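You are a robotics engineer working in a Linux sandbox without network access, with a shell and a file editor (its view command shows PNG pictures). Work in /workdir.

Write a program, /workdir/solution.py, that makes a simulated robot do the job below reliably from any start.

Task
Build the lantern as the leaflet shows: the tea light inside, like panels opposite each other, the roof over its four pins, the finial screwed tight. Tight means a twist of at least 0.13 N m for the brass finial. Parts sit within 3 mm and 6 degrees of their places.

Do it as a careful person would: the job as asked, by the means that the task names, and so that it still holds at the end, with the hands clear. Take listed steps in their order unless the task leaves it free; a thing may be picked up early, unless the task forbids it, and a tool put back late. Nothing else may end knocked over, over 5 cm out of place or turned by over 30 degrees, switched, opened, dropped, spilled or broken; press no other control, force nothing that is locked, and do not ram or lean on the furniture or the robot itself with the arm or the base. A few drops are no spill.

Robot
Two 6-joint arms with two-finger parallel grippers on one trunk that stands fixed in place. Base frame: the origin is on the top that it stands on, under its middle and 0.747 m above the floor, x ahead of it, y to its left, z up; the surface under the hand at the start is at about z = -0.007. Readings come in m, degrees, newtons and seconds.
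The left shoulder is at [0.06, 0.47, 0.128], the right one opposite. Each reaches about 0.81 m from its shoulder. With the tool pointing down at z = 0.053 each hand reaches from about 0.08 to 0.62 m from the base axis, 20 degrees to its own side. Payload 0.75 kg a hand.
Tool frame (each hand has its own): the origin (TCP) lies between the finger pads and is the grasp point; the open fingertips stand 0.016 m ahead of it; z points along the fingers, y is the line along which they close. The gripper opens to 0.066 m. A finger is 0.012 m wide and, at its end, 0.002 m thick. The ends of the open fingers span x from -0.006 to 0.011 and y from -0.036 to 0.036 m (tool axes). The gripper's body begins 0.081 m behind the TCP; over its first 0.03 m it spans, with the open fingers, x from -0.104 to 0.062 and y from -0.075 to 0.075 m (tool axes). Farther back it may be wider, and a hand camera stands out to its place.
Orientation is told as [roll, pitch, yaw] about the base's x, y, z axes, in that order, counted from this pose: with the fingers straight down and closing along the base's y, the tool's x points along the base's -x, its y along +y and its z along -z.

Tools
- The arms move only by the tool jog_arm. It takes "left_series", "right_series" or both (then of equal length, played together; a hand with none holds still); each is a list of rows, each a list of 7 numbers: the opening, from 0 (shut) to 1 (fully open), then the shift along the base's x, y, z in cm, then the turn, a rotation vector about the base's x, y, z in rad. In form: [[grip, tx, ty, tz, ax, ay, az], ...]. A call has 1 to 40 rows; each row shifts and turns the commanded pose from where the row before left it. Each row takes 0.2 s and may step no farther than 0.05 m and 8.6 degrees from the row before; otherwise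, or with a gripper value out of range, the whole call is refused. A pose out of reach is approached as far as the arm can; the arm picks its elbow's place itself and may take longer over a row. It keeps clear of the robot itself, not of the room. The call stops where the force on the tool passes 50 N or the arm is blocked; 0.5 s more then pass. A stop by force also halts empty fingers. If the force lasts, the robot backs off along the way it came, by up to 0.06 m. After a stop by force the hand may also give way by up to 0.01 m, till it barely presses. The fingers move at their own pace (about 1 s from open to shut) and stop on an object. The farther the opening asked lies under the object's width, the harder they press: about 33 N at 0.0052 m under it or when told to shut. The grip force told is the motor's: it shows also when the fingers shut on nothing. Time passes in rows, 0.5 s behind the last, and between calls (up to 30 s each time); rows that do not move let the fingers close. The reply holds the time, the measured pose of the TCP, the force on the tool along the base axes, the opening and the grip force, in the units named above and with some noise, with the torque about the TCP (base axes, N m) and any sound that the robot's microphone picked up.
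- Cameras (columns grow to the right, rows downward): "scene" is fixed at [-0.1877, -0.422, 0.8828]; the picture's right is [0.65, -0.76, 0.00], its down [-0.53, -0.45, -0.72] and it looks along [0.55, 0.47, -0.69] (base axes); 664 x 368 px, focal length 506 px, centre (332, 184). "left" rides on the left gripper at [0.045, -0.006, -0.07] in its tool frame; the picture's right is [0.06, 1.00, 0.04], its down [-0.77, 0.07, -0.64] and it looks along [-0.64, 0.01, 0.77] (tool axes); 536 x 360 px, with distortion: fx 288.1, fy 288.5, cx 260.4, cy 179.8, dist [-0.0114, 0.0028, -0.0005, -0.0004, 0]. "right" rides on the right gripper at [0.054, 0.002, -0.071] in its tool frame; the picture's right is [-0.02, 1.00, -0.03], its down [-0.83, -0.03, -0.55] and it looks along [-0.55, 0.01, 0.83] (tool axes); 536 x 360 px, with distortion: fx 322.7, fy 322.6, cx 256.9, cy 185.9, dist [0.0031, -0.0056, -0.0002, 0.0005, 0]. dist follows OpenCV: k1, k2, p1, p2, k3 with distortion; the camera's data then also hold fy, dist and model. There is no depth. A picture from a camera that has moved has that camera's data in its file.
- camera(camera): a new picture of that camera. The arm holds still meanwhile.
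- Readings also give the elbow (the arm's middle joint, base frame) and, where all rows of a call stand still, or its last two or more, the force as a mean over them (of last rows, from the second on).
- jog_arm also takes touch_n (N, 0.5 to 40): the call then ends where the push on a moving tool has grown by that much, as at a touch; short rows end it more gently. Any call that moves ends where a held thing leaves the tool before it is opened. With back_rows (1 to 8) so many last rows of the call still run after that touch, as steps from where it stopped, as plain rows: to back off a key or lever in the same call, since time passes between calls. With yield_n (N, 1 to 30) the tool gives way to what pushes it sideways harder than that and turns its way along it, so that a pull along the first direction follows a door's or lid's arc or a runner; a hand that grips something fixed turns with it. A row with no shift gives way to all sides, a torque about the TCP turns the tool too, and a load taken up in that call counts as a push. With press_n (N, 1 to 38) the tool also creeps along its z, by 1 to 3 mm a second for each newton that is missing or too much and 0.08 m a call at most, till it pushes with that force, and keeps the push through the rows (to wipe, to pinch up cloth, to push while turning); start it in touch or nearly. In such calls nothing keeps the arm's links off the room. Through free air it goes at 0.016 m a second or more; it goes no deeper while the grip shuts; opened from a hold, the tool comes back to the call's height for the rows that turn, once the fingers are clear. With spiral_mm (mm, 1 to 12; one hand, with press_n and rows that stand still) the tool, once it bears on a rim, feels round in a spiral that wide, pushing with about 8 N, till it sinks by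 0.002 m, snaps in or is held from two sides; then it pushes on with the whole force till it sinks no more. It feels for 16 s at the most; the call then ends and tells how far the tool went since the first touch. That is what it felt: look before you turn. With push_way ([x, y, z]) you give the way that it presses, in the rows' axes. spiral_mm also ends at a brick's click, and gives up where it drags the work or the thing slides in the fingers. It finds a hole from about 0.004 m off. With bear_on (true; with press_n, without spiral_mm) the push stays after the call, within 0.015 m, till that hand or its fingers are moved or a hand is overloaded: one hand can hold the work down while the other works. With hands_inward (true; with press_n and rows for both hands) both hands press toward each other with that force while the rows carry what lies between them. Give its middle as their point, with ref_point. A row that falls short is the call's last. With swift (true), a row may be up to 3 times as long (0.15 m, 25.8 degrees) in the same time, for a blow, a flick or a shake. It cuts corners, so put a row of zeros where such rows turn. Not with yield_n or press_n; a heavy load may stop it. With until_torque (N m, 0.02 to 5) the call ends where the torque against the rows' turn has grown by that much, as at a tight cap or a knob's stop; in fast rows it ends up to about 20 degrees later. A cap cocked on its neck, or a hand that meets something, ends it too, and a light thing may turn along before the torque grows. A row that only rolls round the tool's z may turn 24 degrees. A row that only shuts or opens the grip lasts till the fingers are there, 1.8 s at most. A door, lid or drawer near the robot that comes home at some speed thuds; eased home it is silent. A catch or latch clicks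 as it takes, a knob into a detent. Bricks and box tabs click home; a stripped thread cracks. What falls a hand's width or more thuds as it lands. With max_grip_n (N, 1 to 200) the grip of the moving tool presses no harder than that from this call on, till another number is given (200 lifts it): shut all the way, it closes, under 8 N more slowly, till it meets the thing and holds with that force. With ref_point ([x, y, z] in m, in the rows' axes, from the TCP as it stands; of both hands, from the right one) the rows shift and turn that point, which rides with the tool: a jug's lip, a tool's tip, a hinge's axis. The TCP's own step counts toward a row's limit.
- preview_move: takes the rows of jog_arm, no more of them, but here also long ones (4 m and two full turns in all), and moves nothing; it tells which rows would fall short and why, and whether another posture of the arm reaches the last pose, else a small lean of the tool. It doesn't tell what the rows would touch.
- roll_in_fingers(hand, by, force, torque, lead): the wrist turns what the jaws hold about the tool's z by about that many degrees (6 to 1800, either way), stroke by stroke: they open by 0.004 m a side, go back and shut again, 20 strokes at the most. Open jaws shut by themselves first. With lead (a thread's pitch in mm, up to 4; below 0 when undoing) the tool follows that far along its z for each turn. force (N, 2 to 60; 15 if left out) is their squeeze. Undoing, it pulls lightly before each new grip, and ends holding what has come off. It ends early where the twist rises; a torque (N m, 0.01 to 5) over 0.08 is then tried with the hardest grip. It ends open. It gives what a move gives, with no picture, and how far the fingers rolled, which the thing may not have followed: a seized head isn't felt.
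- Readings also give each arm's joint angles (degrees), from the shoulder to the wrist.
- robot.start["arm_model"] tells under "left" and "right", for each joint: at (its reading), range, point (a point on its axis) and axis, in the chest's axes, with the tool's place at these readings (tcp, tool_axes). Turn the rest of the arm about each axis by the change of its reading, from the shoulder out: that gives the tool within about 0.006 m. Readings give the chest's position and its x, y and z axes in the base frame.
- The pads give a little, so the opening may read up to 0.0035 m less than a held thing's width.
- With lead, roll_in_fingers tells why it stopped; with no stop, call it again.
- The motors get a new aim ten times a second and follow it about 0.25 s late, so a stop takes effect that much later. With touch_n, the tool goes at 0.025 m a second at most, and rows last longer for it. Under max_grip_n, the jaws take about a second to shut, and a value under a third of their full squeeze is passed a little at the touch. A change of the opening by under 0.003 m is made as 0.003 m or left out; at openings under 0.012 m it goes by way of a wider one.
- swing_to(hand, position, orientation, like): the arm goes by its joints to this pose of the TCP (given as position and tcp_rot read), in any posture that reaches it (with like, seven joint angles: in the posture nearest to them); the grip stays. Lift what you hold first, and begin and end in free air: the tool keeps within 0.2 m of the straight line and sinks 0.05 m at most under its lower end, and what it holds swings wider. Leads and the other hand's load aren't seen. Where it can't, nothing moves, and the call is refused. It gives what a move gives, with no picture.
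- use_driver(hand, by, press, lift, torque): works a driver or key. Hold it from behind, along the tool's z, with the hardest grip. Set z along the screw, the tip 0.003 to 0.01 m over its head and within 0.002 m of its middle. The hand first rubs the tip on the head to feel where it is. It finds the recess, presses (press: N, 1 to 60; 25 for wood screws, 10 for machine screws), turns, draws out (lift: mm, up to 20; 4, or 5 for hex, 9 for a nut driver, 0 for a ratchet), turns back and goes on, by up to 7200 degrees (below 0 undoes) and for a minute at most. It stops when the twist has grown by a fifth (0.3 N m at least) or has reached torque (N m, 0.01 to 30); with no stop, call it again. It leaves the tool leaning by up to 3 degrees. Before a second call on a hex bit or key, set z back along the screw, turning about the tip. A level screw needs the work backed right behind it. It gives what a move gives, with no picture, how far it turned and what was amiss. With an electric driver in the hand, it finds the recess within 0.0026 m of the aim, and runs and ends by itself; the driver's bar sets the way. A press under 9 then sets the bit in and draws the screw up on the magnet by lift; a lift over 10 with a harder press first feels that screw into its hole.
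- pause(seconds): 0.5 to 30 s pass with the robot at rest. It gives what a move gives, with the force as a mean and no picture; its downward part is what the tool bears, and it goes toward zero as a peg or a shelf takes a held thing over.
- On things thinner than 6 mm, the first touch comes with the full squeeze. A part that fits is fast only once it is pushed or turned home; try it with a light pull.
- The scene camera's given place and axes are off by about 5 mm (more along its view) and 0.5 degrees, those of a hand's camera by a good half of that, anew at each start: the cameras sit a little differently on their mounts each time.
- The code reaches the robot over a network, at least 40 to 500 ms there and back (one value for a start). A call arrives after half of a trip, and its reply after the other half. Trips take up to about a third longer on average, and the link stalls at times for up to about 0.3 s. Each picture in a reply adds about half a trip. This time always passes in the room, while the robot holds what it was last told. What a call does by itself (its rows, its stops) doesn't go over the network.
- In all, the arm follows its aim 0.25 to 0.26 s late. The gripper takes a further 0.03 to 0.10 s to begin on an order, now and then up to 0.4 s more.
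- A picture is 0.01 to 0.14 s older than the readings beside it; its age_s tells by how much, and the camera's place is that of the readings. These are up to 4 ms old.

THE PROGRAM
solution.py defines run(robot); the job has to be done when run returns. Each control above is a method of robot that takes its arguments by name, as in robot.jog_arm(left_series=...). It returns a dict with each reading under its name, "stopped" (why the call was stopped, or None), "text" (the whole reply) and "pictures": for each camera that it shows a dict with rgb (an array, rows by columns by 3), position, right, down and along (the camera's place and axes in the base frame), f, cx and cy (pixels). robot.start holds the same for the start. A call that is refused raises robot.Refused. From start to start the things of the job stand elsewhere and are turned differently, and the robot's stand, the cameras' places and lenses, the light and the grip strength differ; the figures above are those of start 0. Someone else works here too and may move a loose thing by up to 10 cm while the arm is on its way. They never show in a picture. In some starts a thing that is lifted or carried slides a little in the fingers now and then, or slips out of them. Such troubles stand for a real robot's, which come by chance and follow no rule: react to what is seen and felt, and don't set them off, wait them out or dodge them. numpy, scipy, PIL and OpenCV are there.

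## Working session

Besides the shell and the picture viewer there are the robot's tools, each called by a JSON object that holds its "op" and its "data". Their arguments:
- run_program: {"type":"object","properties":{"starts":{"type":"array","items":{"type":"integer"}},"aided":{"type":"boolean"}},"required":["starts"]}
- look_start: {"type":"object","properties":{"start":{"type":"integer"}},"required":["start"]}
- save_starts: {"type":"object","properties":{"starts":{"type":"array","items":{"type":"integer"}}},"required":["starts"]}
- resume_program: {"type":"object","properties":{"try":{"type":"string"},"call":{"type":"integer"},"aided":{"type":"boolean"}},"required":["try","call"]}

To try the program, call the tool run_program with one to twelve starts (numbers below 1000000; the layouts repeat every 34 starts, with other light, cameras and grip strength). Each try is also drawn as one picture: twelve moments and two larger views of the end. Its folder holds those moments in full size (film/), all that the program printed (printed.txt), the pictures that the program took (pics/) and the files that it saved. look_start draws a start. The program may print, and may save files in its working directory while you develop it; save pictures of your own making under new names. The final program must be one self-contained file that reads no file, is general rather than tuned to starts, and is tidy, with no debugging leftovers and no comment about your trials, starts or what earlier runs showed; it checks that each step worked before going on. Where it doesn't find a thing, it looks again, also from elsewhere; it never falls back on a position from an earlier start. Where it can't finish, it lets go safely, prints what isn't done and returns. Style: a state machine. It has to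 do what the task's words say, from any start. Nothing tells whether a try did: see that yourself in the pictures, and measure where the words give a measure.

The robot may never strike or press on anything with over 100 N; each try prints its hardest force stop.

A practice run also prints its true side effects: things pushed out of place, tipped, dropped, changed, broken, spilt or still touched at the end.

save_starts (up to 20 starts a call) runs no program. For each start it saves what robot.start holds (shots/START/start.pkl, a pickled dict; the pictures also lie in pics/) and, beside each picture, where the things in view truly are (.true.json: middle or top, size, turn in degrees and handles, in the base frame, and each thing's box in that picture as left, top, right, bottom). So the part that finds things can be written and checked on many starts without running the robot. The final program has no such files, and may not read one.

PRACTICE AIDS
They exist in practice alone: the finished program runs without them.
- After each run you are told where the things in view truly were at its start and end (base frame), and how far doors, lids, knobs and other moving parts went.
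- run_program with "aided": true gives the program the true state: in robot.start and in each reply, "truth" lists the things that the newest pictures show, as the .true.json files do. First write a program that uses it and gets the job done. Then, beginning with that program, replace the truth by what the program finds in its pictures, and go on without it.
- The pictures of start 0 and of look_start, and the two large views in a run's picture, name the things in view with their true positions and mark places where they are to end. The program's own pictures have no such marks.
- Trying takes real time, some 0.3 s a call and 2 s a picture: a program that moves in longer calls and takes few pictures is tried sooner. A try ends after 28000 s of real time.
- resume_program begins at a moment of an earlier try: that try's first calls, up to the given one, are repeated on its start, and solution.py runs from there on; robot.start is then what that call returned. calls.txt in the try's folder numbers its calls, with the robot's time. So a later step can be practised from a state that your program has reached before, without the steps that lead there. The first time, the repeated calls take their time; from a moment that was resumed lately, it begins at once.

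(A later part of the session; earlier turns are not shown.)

View /workdir/view/a.jpg

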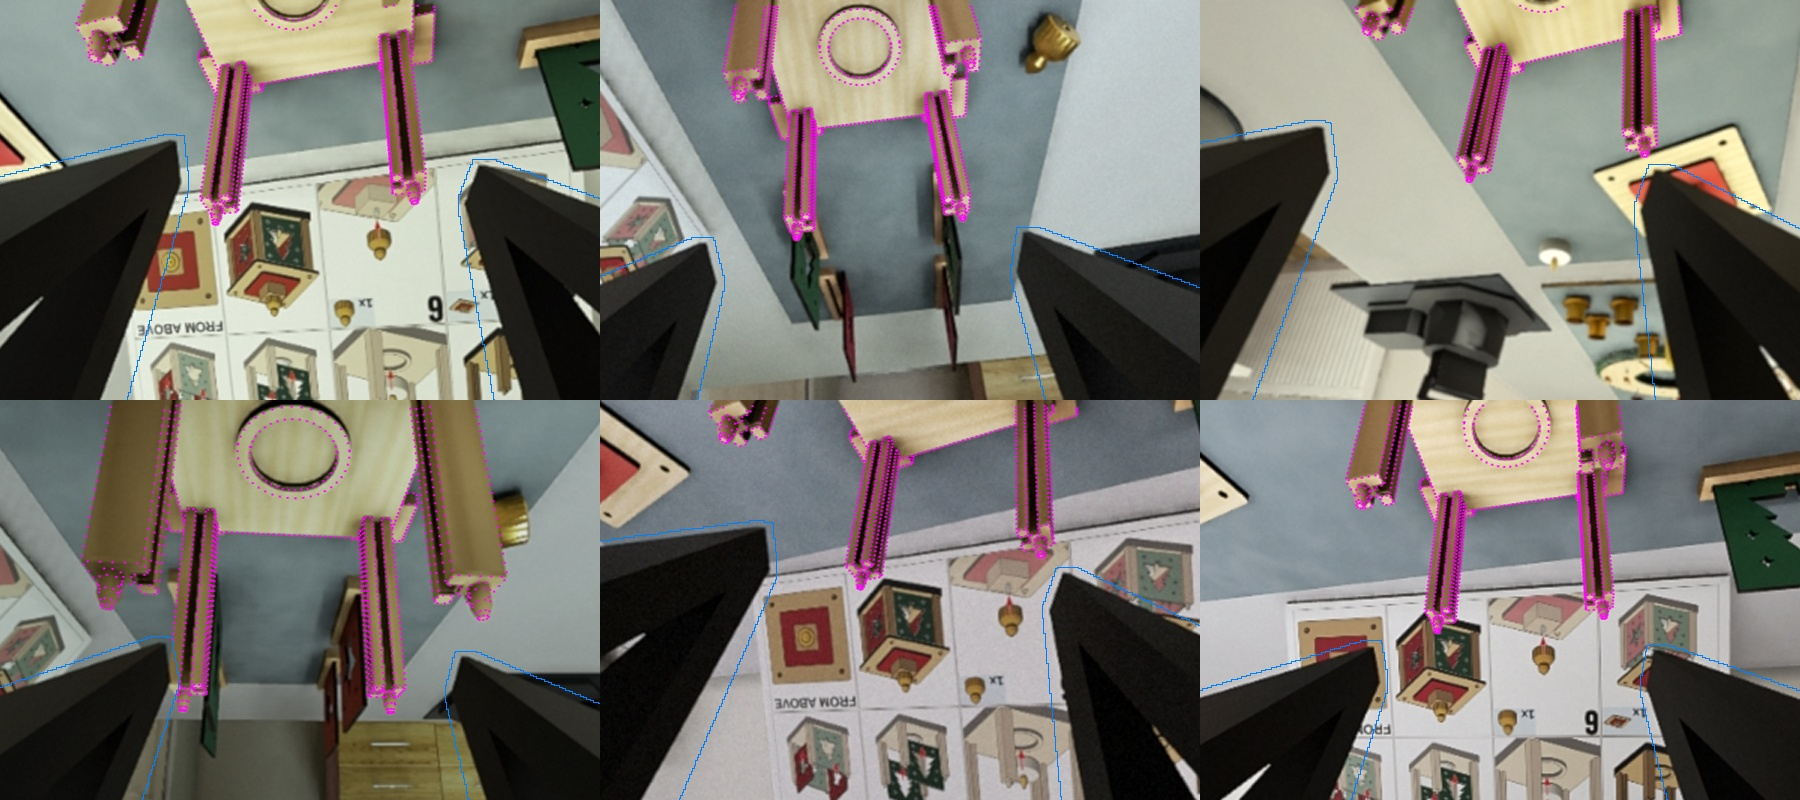

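```bash
cd /workdir && ls -la . src tools exp runs | head -100
```

```text
.:
total 52
drwxr-xr-x 10 agent agent 4096 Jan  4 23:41 .
drwxr-xr-x 22 root  root  4096 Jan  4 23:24 ..
drwxr-xr-x  2 agent agent 4096 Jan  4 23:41 exp
drwxr-xr-x  2 agent agent 4096 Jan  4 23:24 pics
drwxr-xr-x  7 agent agent 4096 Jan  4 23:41 runs
drwxr-xr-x 46 agent agent 4096 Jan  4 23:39 shots
-rw-r--r--  1 agent agent 7759 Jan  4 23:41 solution.py
drwxr-xr-x  2 agent agent 4096 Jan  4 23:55 src
drwxr-xr-x  3 agent agent 4096 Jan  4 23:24 start0
drwxr-xr-x  2 agent agent 4096 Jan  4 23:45 tools
drwxr-xr-x  2 agent agent 4096 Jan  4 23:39 view

exp:
total 16
drwxr-xr-x  2 agent agent 4096 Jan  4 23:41 .
drwxr-xr-x 10 agent agent 4096 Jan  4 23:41 ..
-rw-r--r--  1 agent agent 2074 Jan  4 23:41 e1.py
-rw-r--r--  1 agent agent  942 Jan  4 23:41 logger.py

runs:
total 28
drwxr-xr-x  7 agent agent 4096 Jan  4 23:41 .
drwxr-xr-x 10 agent agent 4096 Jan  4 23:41 ..
drwxr-xr-x  4 agent agent 4096 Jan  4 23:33 003_start0
drwxr-xr-x  4 agent agent 4096 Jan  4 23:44 005_start0
drwxr-xr-x  4 agent agent 4096 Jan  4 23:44 005_start1
drwxr-xr-x  4 agent agent 4096 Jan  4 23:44 005_start6
drwxr-xr-x  4 agent agent 4096 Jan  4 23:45 005_start8

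src:
total 52
drwxr-xr-x  2 agent agent  4096 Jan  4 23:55 .
drwxr-xr-x 10 agent agent  4096 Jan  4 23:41 ..
-rw-r--r--  1 agent agent  6404 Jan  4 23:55 a_base.py
-rw-r--r--  1 agent agent 14699 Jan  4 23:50 b_vision.py
-rw-r--r--  1 agent agent  1220 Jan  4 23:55 c_parts.py
-rw-r--r--  1 agent agent  3128 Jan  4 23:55 d_fingers.py
-rw-r--r--  1 agent agent  8389 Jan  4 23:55 e_arm.py

tools:
total 24
drwxr-xr-x  2 agent agent 4096 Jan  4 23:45 .
drwxr-xr-x 10 agent agent 4096 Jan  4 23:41 ..
-rw-r--r--  1 agent agent  135 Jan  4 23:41 build.py
-rw-r--r--  1 agent agent 2527 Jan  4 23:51 common.py
-rw-r--r--  1 agent agent  781 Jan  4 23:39 lay.py
-rw-r--r--  1 agent agent  906 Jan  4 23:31 mont.py
```

```bash
cd /workdir && cat src/a_base.py src/b_vision.py
```

```text
import itertools

import cv2
import numpy as np
from scipy.spatial.transform import Rotation

MM = 0.001
X, Y, Z = np.eye(3)
DOWN = np.diag([-1.0, 1.0, -1.0])


# ---------------------------------------------------------------- geometry

def turn(vector):
    """Rotation matrix of a rotation vector in radians."""
    return cv2.Rodrigues(np.asarray(vector, float).reshape(3, 1))[0]


def turn_of(matrix):
    """Rotation vector of a rotation matrix."""
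    return cv2.Rodrigues(np.array(matrix[:3, :3]))[0].ravel()


def about(axis, degrees):
    return turn(np.asarray(axis, float) * np.radians(degrees))


def pose(position=(0, 0, 0), axes=None):
    result = np.eye(4)
    result[:3, 3] = position
    if axes is not None:
        result[:3, :3] = axes
    return result


def inverse(p):
    return pose(-p[:3, :3].T @ p[:3, 3], p[:3, :3].T)


def carry(p, points):
    """Points taken from a pose's own axes into its parent's."""
    return np.asarray(points, float) @ p[:3, :3].T + p[:3, 3]


def shifted(p, shift):
    return pose(p[:3, 3] + shift, p[:3, :3])


def gap_between(a, b):
    """Shift and rotation vector, in the parent's axes, that lead from pose a to pose b."""
    return b[:3, 3] - a[:3, 3], turn_of(b[:3, :3] @ a[:3, :3].T)


def stepped(p, shift, vector):
    return pose(p[:3, 3] + shift, turn(vector) @ p[:3, :3])


def unit(v):
    return np.asarray(v, float) / np.linalg.norm(v, axis=-1, keepdims=True)


def norm(v):
    return float(np.linalg.norm(v))


def wrap(degrees, period=360.0):
    return (degrees + period / 2) % period - period / 2


def heading(v):
    return float(np.degrees(np.arctan2(v[1], v[0])))


def angle_about(axis, a, b):
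    """Radians about an axis that take the direction a to b."""
    return np.arctan2(np.linalg.det([axis, a, b]), a @ b - (a @ axis) * (b @ axis))


def hand_axes(yaw, lean=0.0):
    """Tool axes with the camera facing along yaw and the fingers leaning that way by lean."""
    return about(Z, yaw) @ about(Y, -lean) @ DOWN


# -------------------------------------------------------------- kinematics

class Kinematics:
    """The six joints of one arm, in radians."""

    USED = [0, 1, 3, 4, 5, 6]

    def __init__(self, start, side):
        model = start["arm_model"][side]
        chest = pose(start["chest position"], np.array(start["chest axes"]).T)
        self.zero = np.radians(model["at"])[self.USED]
        self.limits = np.radians(model["range"])[self.USED]
        self.points = carry(chest, np.array(model["point"])[self.USED])
        self.axes = unit(np.array(model["axis"])[self.USED] @ chest[:3, :3].T)
        axes = Rotation.from_matrix(np.array(model["tool_axes"]).T).as_matrix()
        self.tool = chest @ pose(model["tcp"], axes)
        self.shoulder = self.points[1]
        self.wrist = carry(inverse(self.tool), self.points[4])
        self.upper = norm(self.points[2] - self.points[1])
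        self.fore = norm(self.points[4] - self.points[2])

    def chain(self, q):
        """The tool's pose, and every joint's point and axis."""
        total, points, axes = np.eye(4), [], []
        for point, axis, angle in zip(self.points, self.axes, q - self.zero):
            points.append(carry(total, point))
            axes.append(total[:3, :3] @ axis)
            spin = turn(axis * angle)
            total = total @ pose(point - spin @ point, spin)
        return total @ self.tool, np.array(points), np.array(axes)

    def forward(self, q):
        return self.chain(q)[0]

    def jacobian(self, q):
        tool, points, axes = self.chain(q)
        return tool, np.vstack([np.cross(axes, tool[:3, 3] - points).T, axes.T])

    def slack(self, tool):
        """How much farther from the shoulder the wrist could be at this pose."""
        return self.upper + self.fore - norm(carry(tool, self.wrist) - self.shoulder)

    def solve(self, tool):
        """Joint angles for a pose, with the elbow up and the wrist bent as at the start; or None."""
        reach = carry(tool, self.wrist) - self.shoulder
        if not 0.1 < norm(reach) < self.upper + self.fore:
            return None
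        axes = self.axes
        upper, fore = self.points[2] - self.shoulder, self.points[4] - self.points[2]
        change = np.zeros(6)
        change[0] = angle_about(axes[0], upper + fore, reach)
        bend = np.arccos((reach @ reach - self.upper ** 2 - self.fore ** 2) / (2 * self.upper * self.fore))
        change[2] = bend - angle_about(axes[2], upper, fore)
        waist = turn(axes[0] * change[0])
        change[1] = angle_about(axes[1], upper + turn(axes[2] * change[2]) @ fore, waist.T @ reach)
        rest = (waist @ turn(axes[1] * (change[1] + change[2]))).T @ tool[:3, :3] @ self.tool[:3, :3].T
        bent = angle_about(axes[4], axes[3], axes[5])
        change[4] = np.sign(bent) * np.arccos(np.clip(axes[3] @ rest @ axes[5], -1, 1)) - bent
        pitch = turn(axes[4] * change[4])
        change[3] = angle_about(axes[3], pitch @ axes[5], rest @ axes[5])
        change[5] = angle_about(axes[5], axes[4], (turn(axes[3] * change[3]) @ pitch).T @ rest @ axes[4])
        return wrap(self.zero + change, 2 * np.pi)

    def polish(self, q, tool):
        """Roughly known joint angles, made to agree with a pose."""
        now, jacobian = self.jacobian(q)
        weight = np.r_[[0.0001] * 3, [0.001] * 3] ** -2.0
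        miss = np.concatenate(gap_between(now, tool))
        return q + np.linalg.solve(jacobian.T * weight @ jacobian + 1e6 * np.eye(6), jacobian.T @ (weight * miss))

    def weight_torques(self, q):
        tool, points, axes = self.chain(q)
        masses = ((0.8, 0.3 * points[1] + 0.7 * points[2], 2), (0.75, (points[2] + points[4]) / 2, 3),
                  (1.0, carry(tool, [-0.005, 0, -0.11]), 6))
        levers = sum(mass * (centre - points) * (np.arange(6) < count)[:, None] for mass, centre, count in masses)
        return 9.81 * (axes[:, 1] * levers[:, 0] - axes[:, 0] * levers[:, 1])

    def margin(self, q):
        """Degrees to the nearest joint limit."""
        return float(np.degrees(min((q - self.limits[:, 0]).min(), (self.limits[:, 1] - q).min())))


def read_pose(reply, side):
    axes = Rotation.from_euler("xyz", reply[side + "_tcp_rot"], degrees=True).as_matrix() @ DOWN
    return pose(reply[side + "_position"], axes)


def read_joints(reply, side):
    return np.radians(reply[side + "_joint angles"])[Kinematics.USED]
# ---------------------------------------------------------------- pictures

def ramp(value, low, high):
    return np.clip((value - low) / (high - low), 0.0, 1.0).astype(np.float32)


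def lookup(image, uv):
    """Values of an image at a two-dimensional array of pixel positions."""
    uv = np.asarray(uv, np.float32)
    return cv2.remap(image, uv[..., 0], uv[..., 1], cv2.INTER_LINEAR, borderMode=cv2.BORDER_REPLICATE)


class Picture:
    """One camera picture with its lens and its place as the robot tells it."""

    def __init__(self, data):
        self.rgb = np.asarray(data["rgb"], np.float32)
        self.height, self.width = self.rgb.shape[:2]
        self.focal = np.array([data["f"], data.get("fy", data["f"])], float)
        self.centre = np.array([data["cx"], data["cy"]], float) - 0.5
        self.dist = np.array(data.get("dist", np.zeros(5)), float)
        axes = Rotation.from_matrix(np.array([data["right"], data["down"], data["along"]]).T)
        self.told = pose(data["position"], axes.as_matrix())
        self.free = np.ones((self.height, self.width), np.uint8)
        self.maps = {}

    def project(self, points):
        x, y = (points[..., :2] / np.maximum(points[..., 2:], 0.004)).clip(-3, 3).T
        k1, k2, p1, p2, k3 = self.dist
        r = np.minimum(x * x + y * y, 2.0)
        gain = 1 + r * (k1 + r * (k2 + r * k3))
        bent = np.array([x * gain + 2 * p1 * x * y + p2 * (r + 2 * x * x),
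                         y * gain + 2 * p2 * x * y + p1 * (r + 2 * y * y)]).T
        return bent * self.focal + self.centre

    def rays(self, uv):
        uv = np.asarray(uv, float)
        ray = np.concatenate([(uv - self.centre) / self.focal, np.ones(uv.shape[:-1] + (1,))], -1)
        for _ in range(4):
            ray[..., :2] += (uv - self.project(ray)) / self.focal
        return unit(ray)

    def shows(self, uv, border=3):
        inside = ((uv >= border) & (uv <= [self.width - 1 - border, self.height - 1 - border])).all(-1)
        column, row = np.where(inside[..., None], uv, 0).round().astype(int).T
        return inside & (self.free[row, column].T > 0)

    def paint(self, canvas, points, value):
        """Fill the hull of some points, given in the camera's axes."""
        if (points[:, 2] > 0.004).any():
            hull = cv2.convexHull((self.project(points) * 16).astype(np.int32))
            cv2.fillConvexPoly(canvas, hull, value, shift=4)

    def likeness(self, stuff):
        """For each pixel, from 0 to 1, how much it looks like that stuff."""
        if not self.maps:
            self.maps = colour_maps(self.rgb)
        return self.maps[stuff]


def colour_maps(rgb):
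    soft = cv2.GaussianBlur(rgb, (0, 0), 0.8)
    coarse = soft[::4, ::4].reshape(-1, 3)
    level = coarse.min(1)
    pale = coarse[(level >= np.percentile(level, 75)) & (coarse.max(1) < 252)]
    white = np.median(pale, 0) if len(pale) else np.full(3, 250.0)
    r, g, b = np.moveaxis(np.log(soft / white + 0.04), 2, 0)
    return {
        "wood": ramp(r - b, 0.02, 0.22) * ramp(g - b, -0.02, 0.08) * ramp(r - g, 0.75, 0.55),
        "star": ramp(r - g, 0.3, 0.7) * ramp(r - 2 * g + b, 0.1, 0.4),
        "fir": ramp(g - r, 0.2, 0.45) * ramp(g - b, 0.05, 0.2),
        "dark": ramp(np.maximum(r, np.maximum(g, b)), -0.8, -1.4),
    }


# ------------------------------------------------------------------ shapes

class Shape:
    """A thing's edges, as sample points, and the convex solids that it is made of. Built in mm."""

    def __init__(self, stuff, spacing=2.5):
        self.stuff = stuff
        self.spacing = spacing
        self.edges = np.zeros((0, 13))
        self.corners = []
        self.planes = np.zeros((0, 10, 4))

    def edge(self, a, b, normal, other):
        a, b = np.asarray(a, float), np.asarray(b, float)
        count = max(1, round(norm(b - a) / self.spacing))
        points = a + (b - a) * ((np.arange(count) + 0.5) / count)[:, None]
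        rest = np.r_[unit(b - a), normal, other, np.dot(normal, other) < 0.8]
        self.edges = np.vstack([self.edges, np.c_[points * MM, np.tile(rest, (count, 1))]])

    def prism(self, outline, low, high, foot=True):
        """The edges of an outline drawn up along z; it runs anticlockwise, or clockwise for a hole."""
        points = np.c_[outline, np.zeros(len(outline))]
        following = np.roll(points, -1, 0)
        normals = unit(np.cross(following - points, Z))
        for i, (a, b) in enumerate(zip(points, following)):
            self.edge(a + high * Z, b + high * Z, Z, normals[i])
            self.edge(a + low * Z, a + high * Z, normals[i - 1], normals[i])
            if foot:
                self.edge(a + low * Z, b + low * Z, -Z, normals[i])

    def lathe(self, profile, centre=(0, 0), sides=32):
        """The edges of a (radius, height) profile, given from the bottom up, spun about z."""
        def normal(i, angle):
            if i < 0 or i >= len(profile) - 1:
                return -Z if i < 0 else Z
            (r0, z0), (r1, z1) = profile[i], profile[i + 1]
            return unit([(z1 - z0) * np.cos(angle), (z1 - z0) * np.sin(angle), r0 - r1])

        def point(i, angle):
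            r, z = profile[i]
            return centre[0] + r * np.cos(angle), centre[1] + r * np.sin(angle), z

        step = 2 * np.pi / sides
        for i, angle in itertools.product(range(len(profile)), np.arange(sides) * step):
            middle = angle + step / 2
            self.edge(point(i, angle), point(i, angle + step), normal(i - 1, middle), normal(i, middle))
            if i:
                self.edge(point(i - 1, angle), point(i, angle),
                          normal(i - 1, middle - step), normal(i - 1, middle))

    def solid(self, outline, low, high):
        """A convex prism of up to eight sides that hides what lies behind it."""
        points = np.c_[outline, np.zeros(len(outline))]
        normals = unit(np.cross(np.roll(points, -1, 0) - points, Z))
        planes = np.vstack([np.c_[normals, (normals * points).sum(1) * MM],
                            np.r_[Z, high * MM], np.r_[-Z, -low * MM]])
        self.planes = np.concatenate([self.planes, np.resize(planes, (1, 10, 4))])
        self.corners.append(np.vstack([points + low * Z, points + high * Z]) * MM)

    def hides(self, eye, points, short=0.0006):
        """Which points lie behind this shape as seen from the eye, all in the shape's axes."""
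        way = points - eye
        start = (self.planes[..., 3] - 0.00005 - self.planes[..., :3] @ eye)[..., None].astype(np.float32)
        rate = (self.planes[..., :3] @ way.T).astype(np.float32)
        rate[np.abs(rate) < 1e-9] = 1e-9
        crossing = start / rate
        enter = np.where(rate < 0, crossing, 0).max(1)
        leave = np.where(rate > 0, crossing, 9).min(1)
        return (enter < np.minimum(leave, 1 - short / np.linalg.norm(way, axis=1))).any(0)

    def mask(self, picture, place):
        canvas = np.zeros((picture.height, picture.width), np.float32)
        for corners in self.corners:
            picture.paint(canvas, carry(place, corners), 1.0)
        return canvas

    def visible(self, picture, place, others=()):
        """Points and directions of the edges that show at this place in the camera's axes."""
        eye = inverse(place)[:3, 3]
        way = eye - self.edges[:, :3]
        first, second = (way * self.edges[:, 6:9]).sum(1) > 0, (way * self.edges[:, 9:12]).sum(1) > 0
        edges = self.edges[np.where(self.edges[:, 12] > 0, first | second, first ^ second)]
        seen = carry(place, edges[:, :3])
        edges = edges[(seen[:, 2] > 0.02) & picture.shows(picture.project(seen))]
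        edges = edges[~self.hides(eye, edges[:, :3])]
        for shape, where in others:
            back = inverse(where)
            edges = edges[~shape.hides(back[:3, 3], carry(back @ place, edges[:, :3]), 0.002)]
        return edges[:, :3], edges[:, 3:6]


def box(x0, x1, y0, y1):
    return np.array([(x0, y0), (x1, y0), (x1, y1), (x0, y1)], float)


def circle(radius, sides=8, centre=(0, 0)):
    angles = np.arange(sides) * 2 * np.pi / sides
    return np.c_[np.cos(angles), np.sin(angles)] * radius + centre


def quarters(outline):
    return [np.asarray(outline, float) @ about(Z, 90 * k)[:2, :2].T for k in range(4)]


# ------------------------------------------------------------ edge fitting

def across(picture, points, ways):
    """Pixel positions of edge points given in the camera's axes, and the edges' normals there."""
    uv = picture.project(points)
    along = picture.project(points + ways * 0.0005) - uv
    return uv, unit(np.c_[along[:, 1], -along[:, 0]] + 1e-9)


def find_edges(image, uv, normals, reach, falling=False):
    """Offset along each normal of the likeliest edge within reach, and its strength."""
    offsets = np.arange(-reach - 1.5, reach + 1.6, 0.5)
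    line = uv[:, None] + normals[:, None] * offsets[:, None]
    beside = normals[:, None, ::-1] * [1, -1]
    profile = sum(lookup(image, line + beside * k) for k in (-1, 0, 1)).reshape(len(uv), len(offsets), -1) / 3
    slope = (profile[:, :-4] + profile[:, 1:-3] - profile[:, 3:-1] - profile[:, 4:]) / 2
    slope = slope[..., 0].clip(0) if falling else np.sqrt((slope ** 2).mean(2))
    before, here, after = slope[:, :-2], slope[:, 1:-1], slope[:, 2:]
    offsets = offsets[3:-3]
    score = ((here >= before) & (here > after)) * np.sqrt(here) * np.exp(-(offsets / reach) ** 2)
    best = (np.arange(len(uv)), score.argmax(1))
    bend = np.minimum(before[best] - 2 * here[best] + after[best], -1e-6)
    offset = offsets[best[1]] + (0.25 * (before[best] - after[best]) / bend).clip(-0.5, 0.5)
    return offset, here[best] * (score[best] > 0)


def twist(step):
    return pose(step[:3], turn(step[3:]))


def twist_of(p):
    return np.r_[p[:3, 3], cv2.Rodrigues(p[:3, :3])[0].ravel()]


def edge_jacobian(picture, place, points, normals):
    """Pixels that edge points move along their normals for a small twist of the shape."""
    seen = carry(place, points)
    scaled = normals * picture.focal / seen[:, 2:]
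    pull = np.c_[scaled, -(scaled * seen[:, :2]).sum(1) / seen[:, 2]] @ place[:3, :3]
    return np.c_[pull, np.cross(points, pull)]


class Fit:
    """A shape's place in a picture: the pose in the camera's axes and how well the edges fix it."""

    def __init__(self, picture, shape, guess, spread, others=()):
        self.picture, self.shape, self.others = picture, shape, others
        self.guess = self.place = guess
        self.prior = np.linalg.inv(spread)
        self.information = np.zeros((6, 6))
        self.pull = np.zeros(6)
        self.count, self.support = 0, 0.0

    def blockers(self):
        """The other things, which move along with this one as the view is corrected."""
        change = self.place @ inverse(self.guess)
        return [(shape, change @ where) for shape, where in self.others]

    def slide(self, reach, spins=(0,)):
        """Shift the outline in the picture to where it covers the most of its stuff."""
        picture = self.picture
        known = picture.free.astype(np.float32)
        stuff = (picture.likeness(self.shape.stuff) - 0.5) * known
        stuff = cv2.resize(stuff, None, fx=0.5, fy=0.5, interpolation=cv2.INTER_AREA)
        pad = int(reach / 2) + 1
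        stuff = cv2.copyMakeBorder(stuff, pad, pad, pad, pad, cv2.BORDER_CONSTANT, value=0)
        best, start = -np.inf, self.place
        for spin in spins:
            place = start @ pose(axes=about(Z, spin))
            mask = cv2.resize(self.shape.mask(picture, place), None, fx=0.5, fy=0.5, interpolation=cv2.INTER_AREA)
            if mask.sum() < 4:
                continue
            scores = cv2.matchTemplate(stuff, mask - 0.85 * cv2.GaussianBlur(mask, (0, 0), 3.5), cv2.TM_CCORR)
            _, score, _, spot = cv2.minMaxLoc(scores)
            if score > best:
                middle = 2 * np.argwhere(mask > 0).mean(0)[::-1]
                old, new = picture.rays([middle, middle + 2 * (np.array(spot) - pad)])
                best, self.place = score, pose(axes=turn(np.cross(old, new))) @ place
        return self

    def hug(self, reaches=(10, 7, 5, 3)):
        """Draw the outline onto the border of its stuff."""
        for reach in reaches:
            points, ways = self.shape.visible(self.picture, self.place, self.blockers())
            if len(points) < 8:
                break
            uv, normals = across(self.picture, carry(self.place, points), ways @ self.place[:3, :3].T)
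            mask = self.shape.mask(self.picture, self.place)
            behind, ahead = lookup(mask, uv + normals * np.array([-2.0, 2.0])[:, None, None])
            rim = np.abs(behind - ahead) > 0.8
            if rim.sum() < 8:
                break
            normals = normals[rim] * np.sign(behind - ahead)[rim, None]
            offset, strength = find_edges(self.picture.likeness(self.shape.stuff), uv[rim], normals, reach, True)
            self.adjust(points[rim], uv[rim], normals, offset, ramp(strength, 0.08, 0.3), 0.35 * reach)
        return self

    def sharpen(self, reaches=(3, 2, 1.5)):
        """Draw all edges onto the nearest edges of the picture."""
        points, ways = self.shape.visible(self.picture, self.place, self.blockers())
        if len(points) < 8:
            self.count, self.support = 0, 0.0
            return self
        for reach in reaches:
            uv, normals = across(self.picture, carry(self.place, points), ways @ self.place[:3, :3].T)
            offset, strength = find_edges(self.picture.rgb, uv, normals, reach)
            self.adjust(points, uv, normals, offset, ramp(strength, 3.0, 14.0), 0.3 * reach)
        return self

    def adjust(self, points, uv, normals, offset, trust, tolerance):
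        target = (uv * normals).sum(1) + offset
        noise = 1.5 * tolerance * max(1.0, len(points) / 150) ** 0.5
        for _ in range(5):
            miss = target - (self.picture.project(carry(self.place, points)) * normals).sum(1)
            weight = trust / (1 + (miss / tolerance) ** 2) / noise ** 2
            jacobian = edge_jacobian(self.picture, self.place, points, normals)
            self.information = jacobian.T @ (jacobian * weight[:, None])
            pull = jacobian.T @ (weight * miss)
            step = np.linalg.solve(self.information + self.prior,
                                   pull + self.prior @ twist_of(inverse(self.place) @ self.guess))
            self.place = self.place @ twist(step)
            self.pull = pull - self.information @ step
        self.count = len(points)
        self.support = float(np.mean((np.abs(miss) < 0.8) * (trust > 0.2)))
        self.matches = points, normals, target, trust, miss
```

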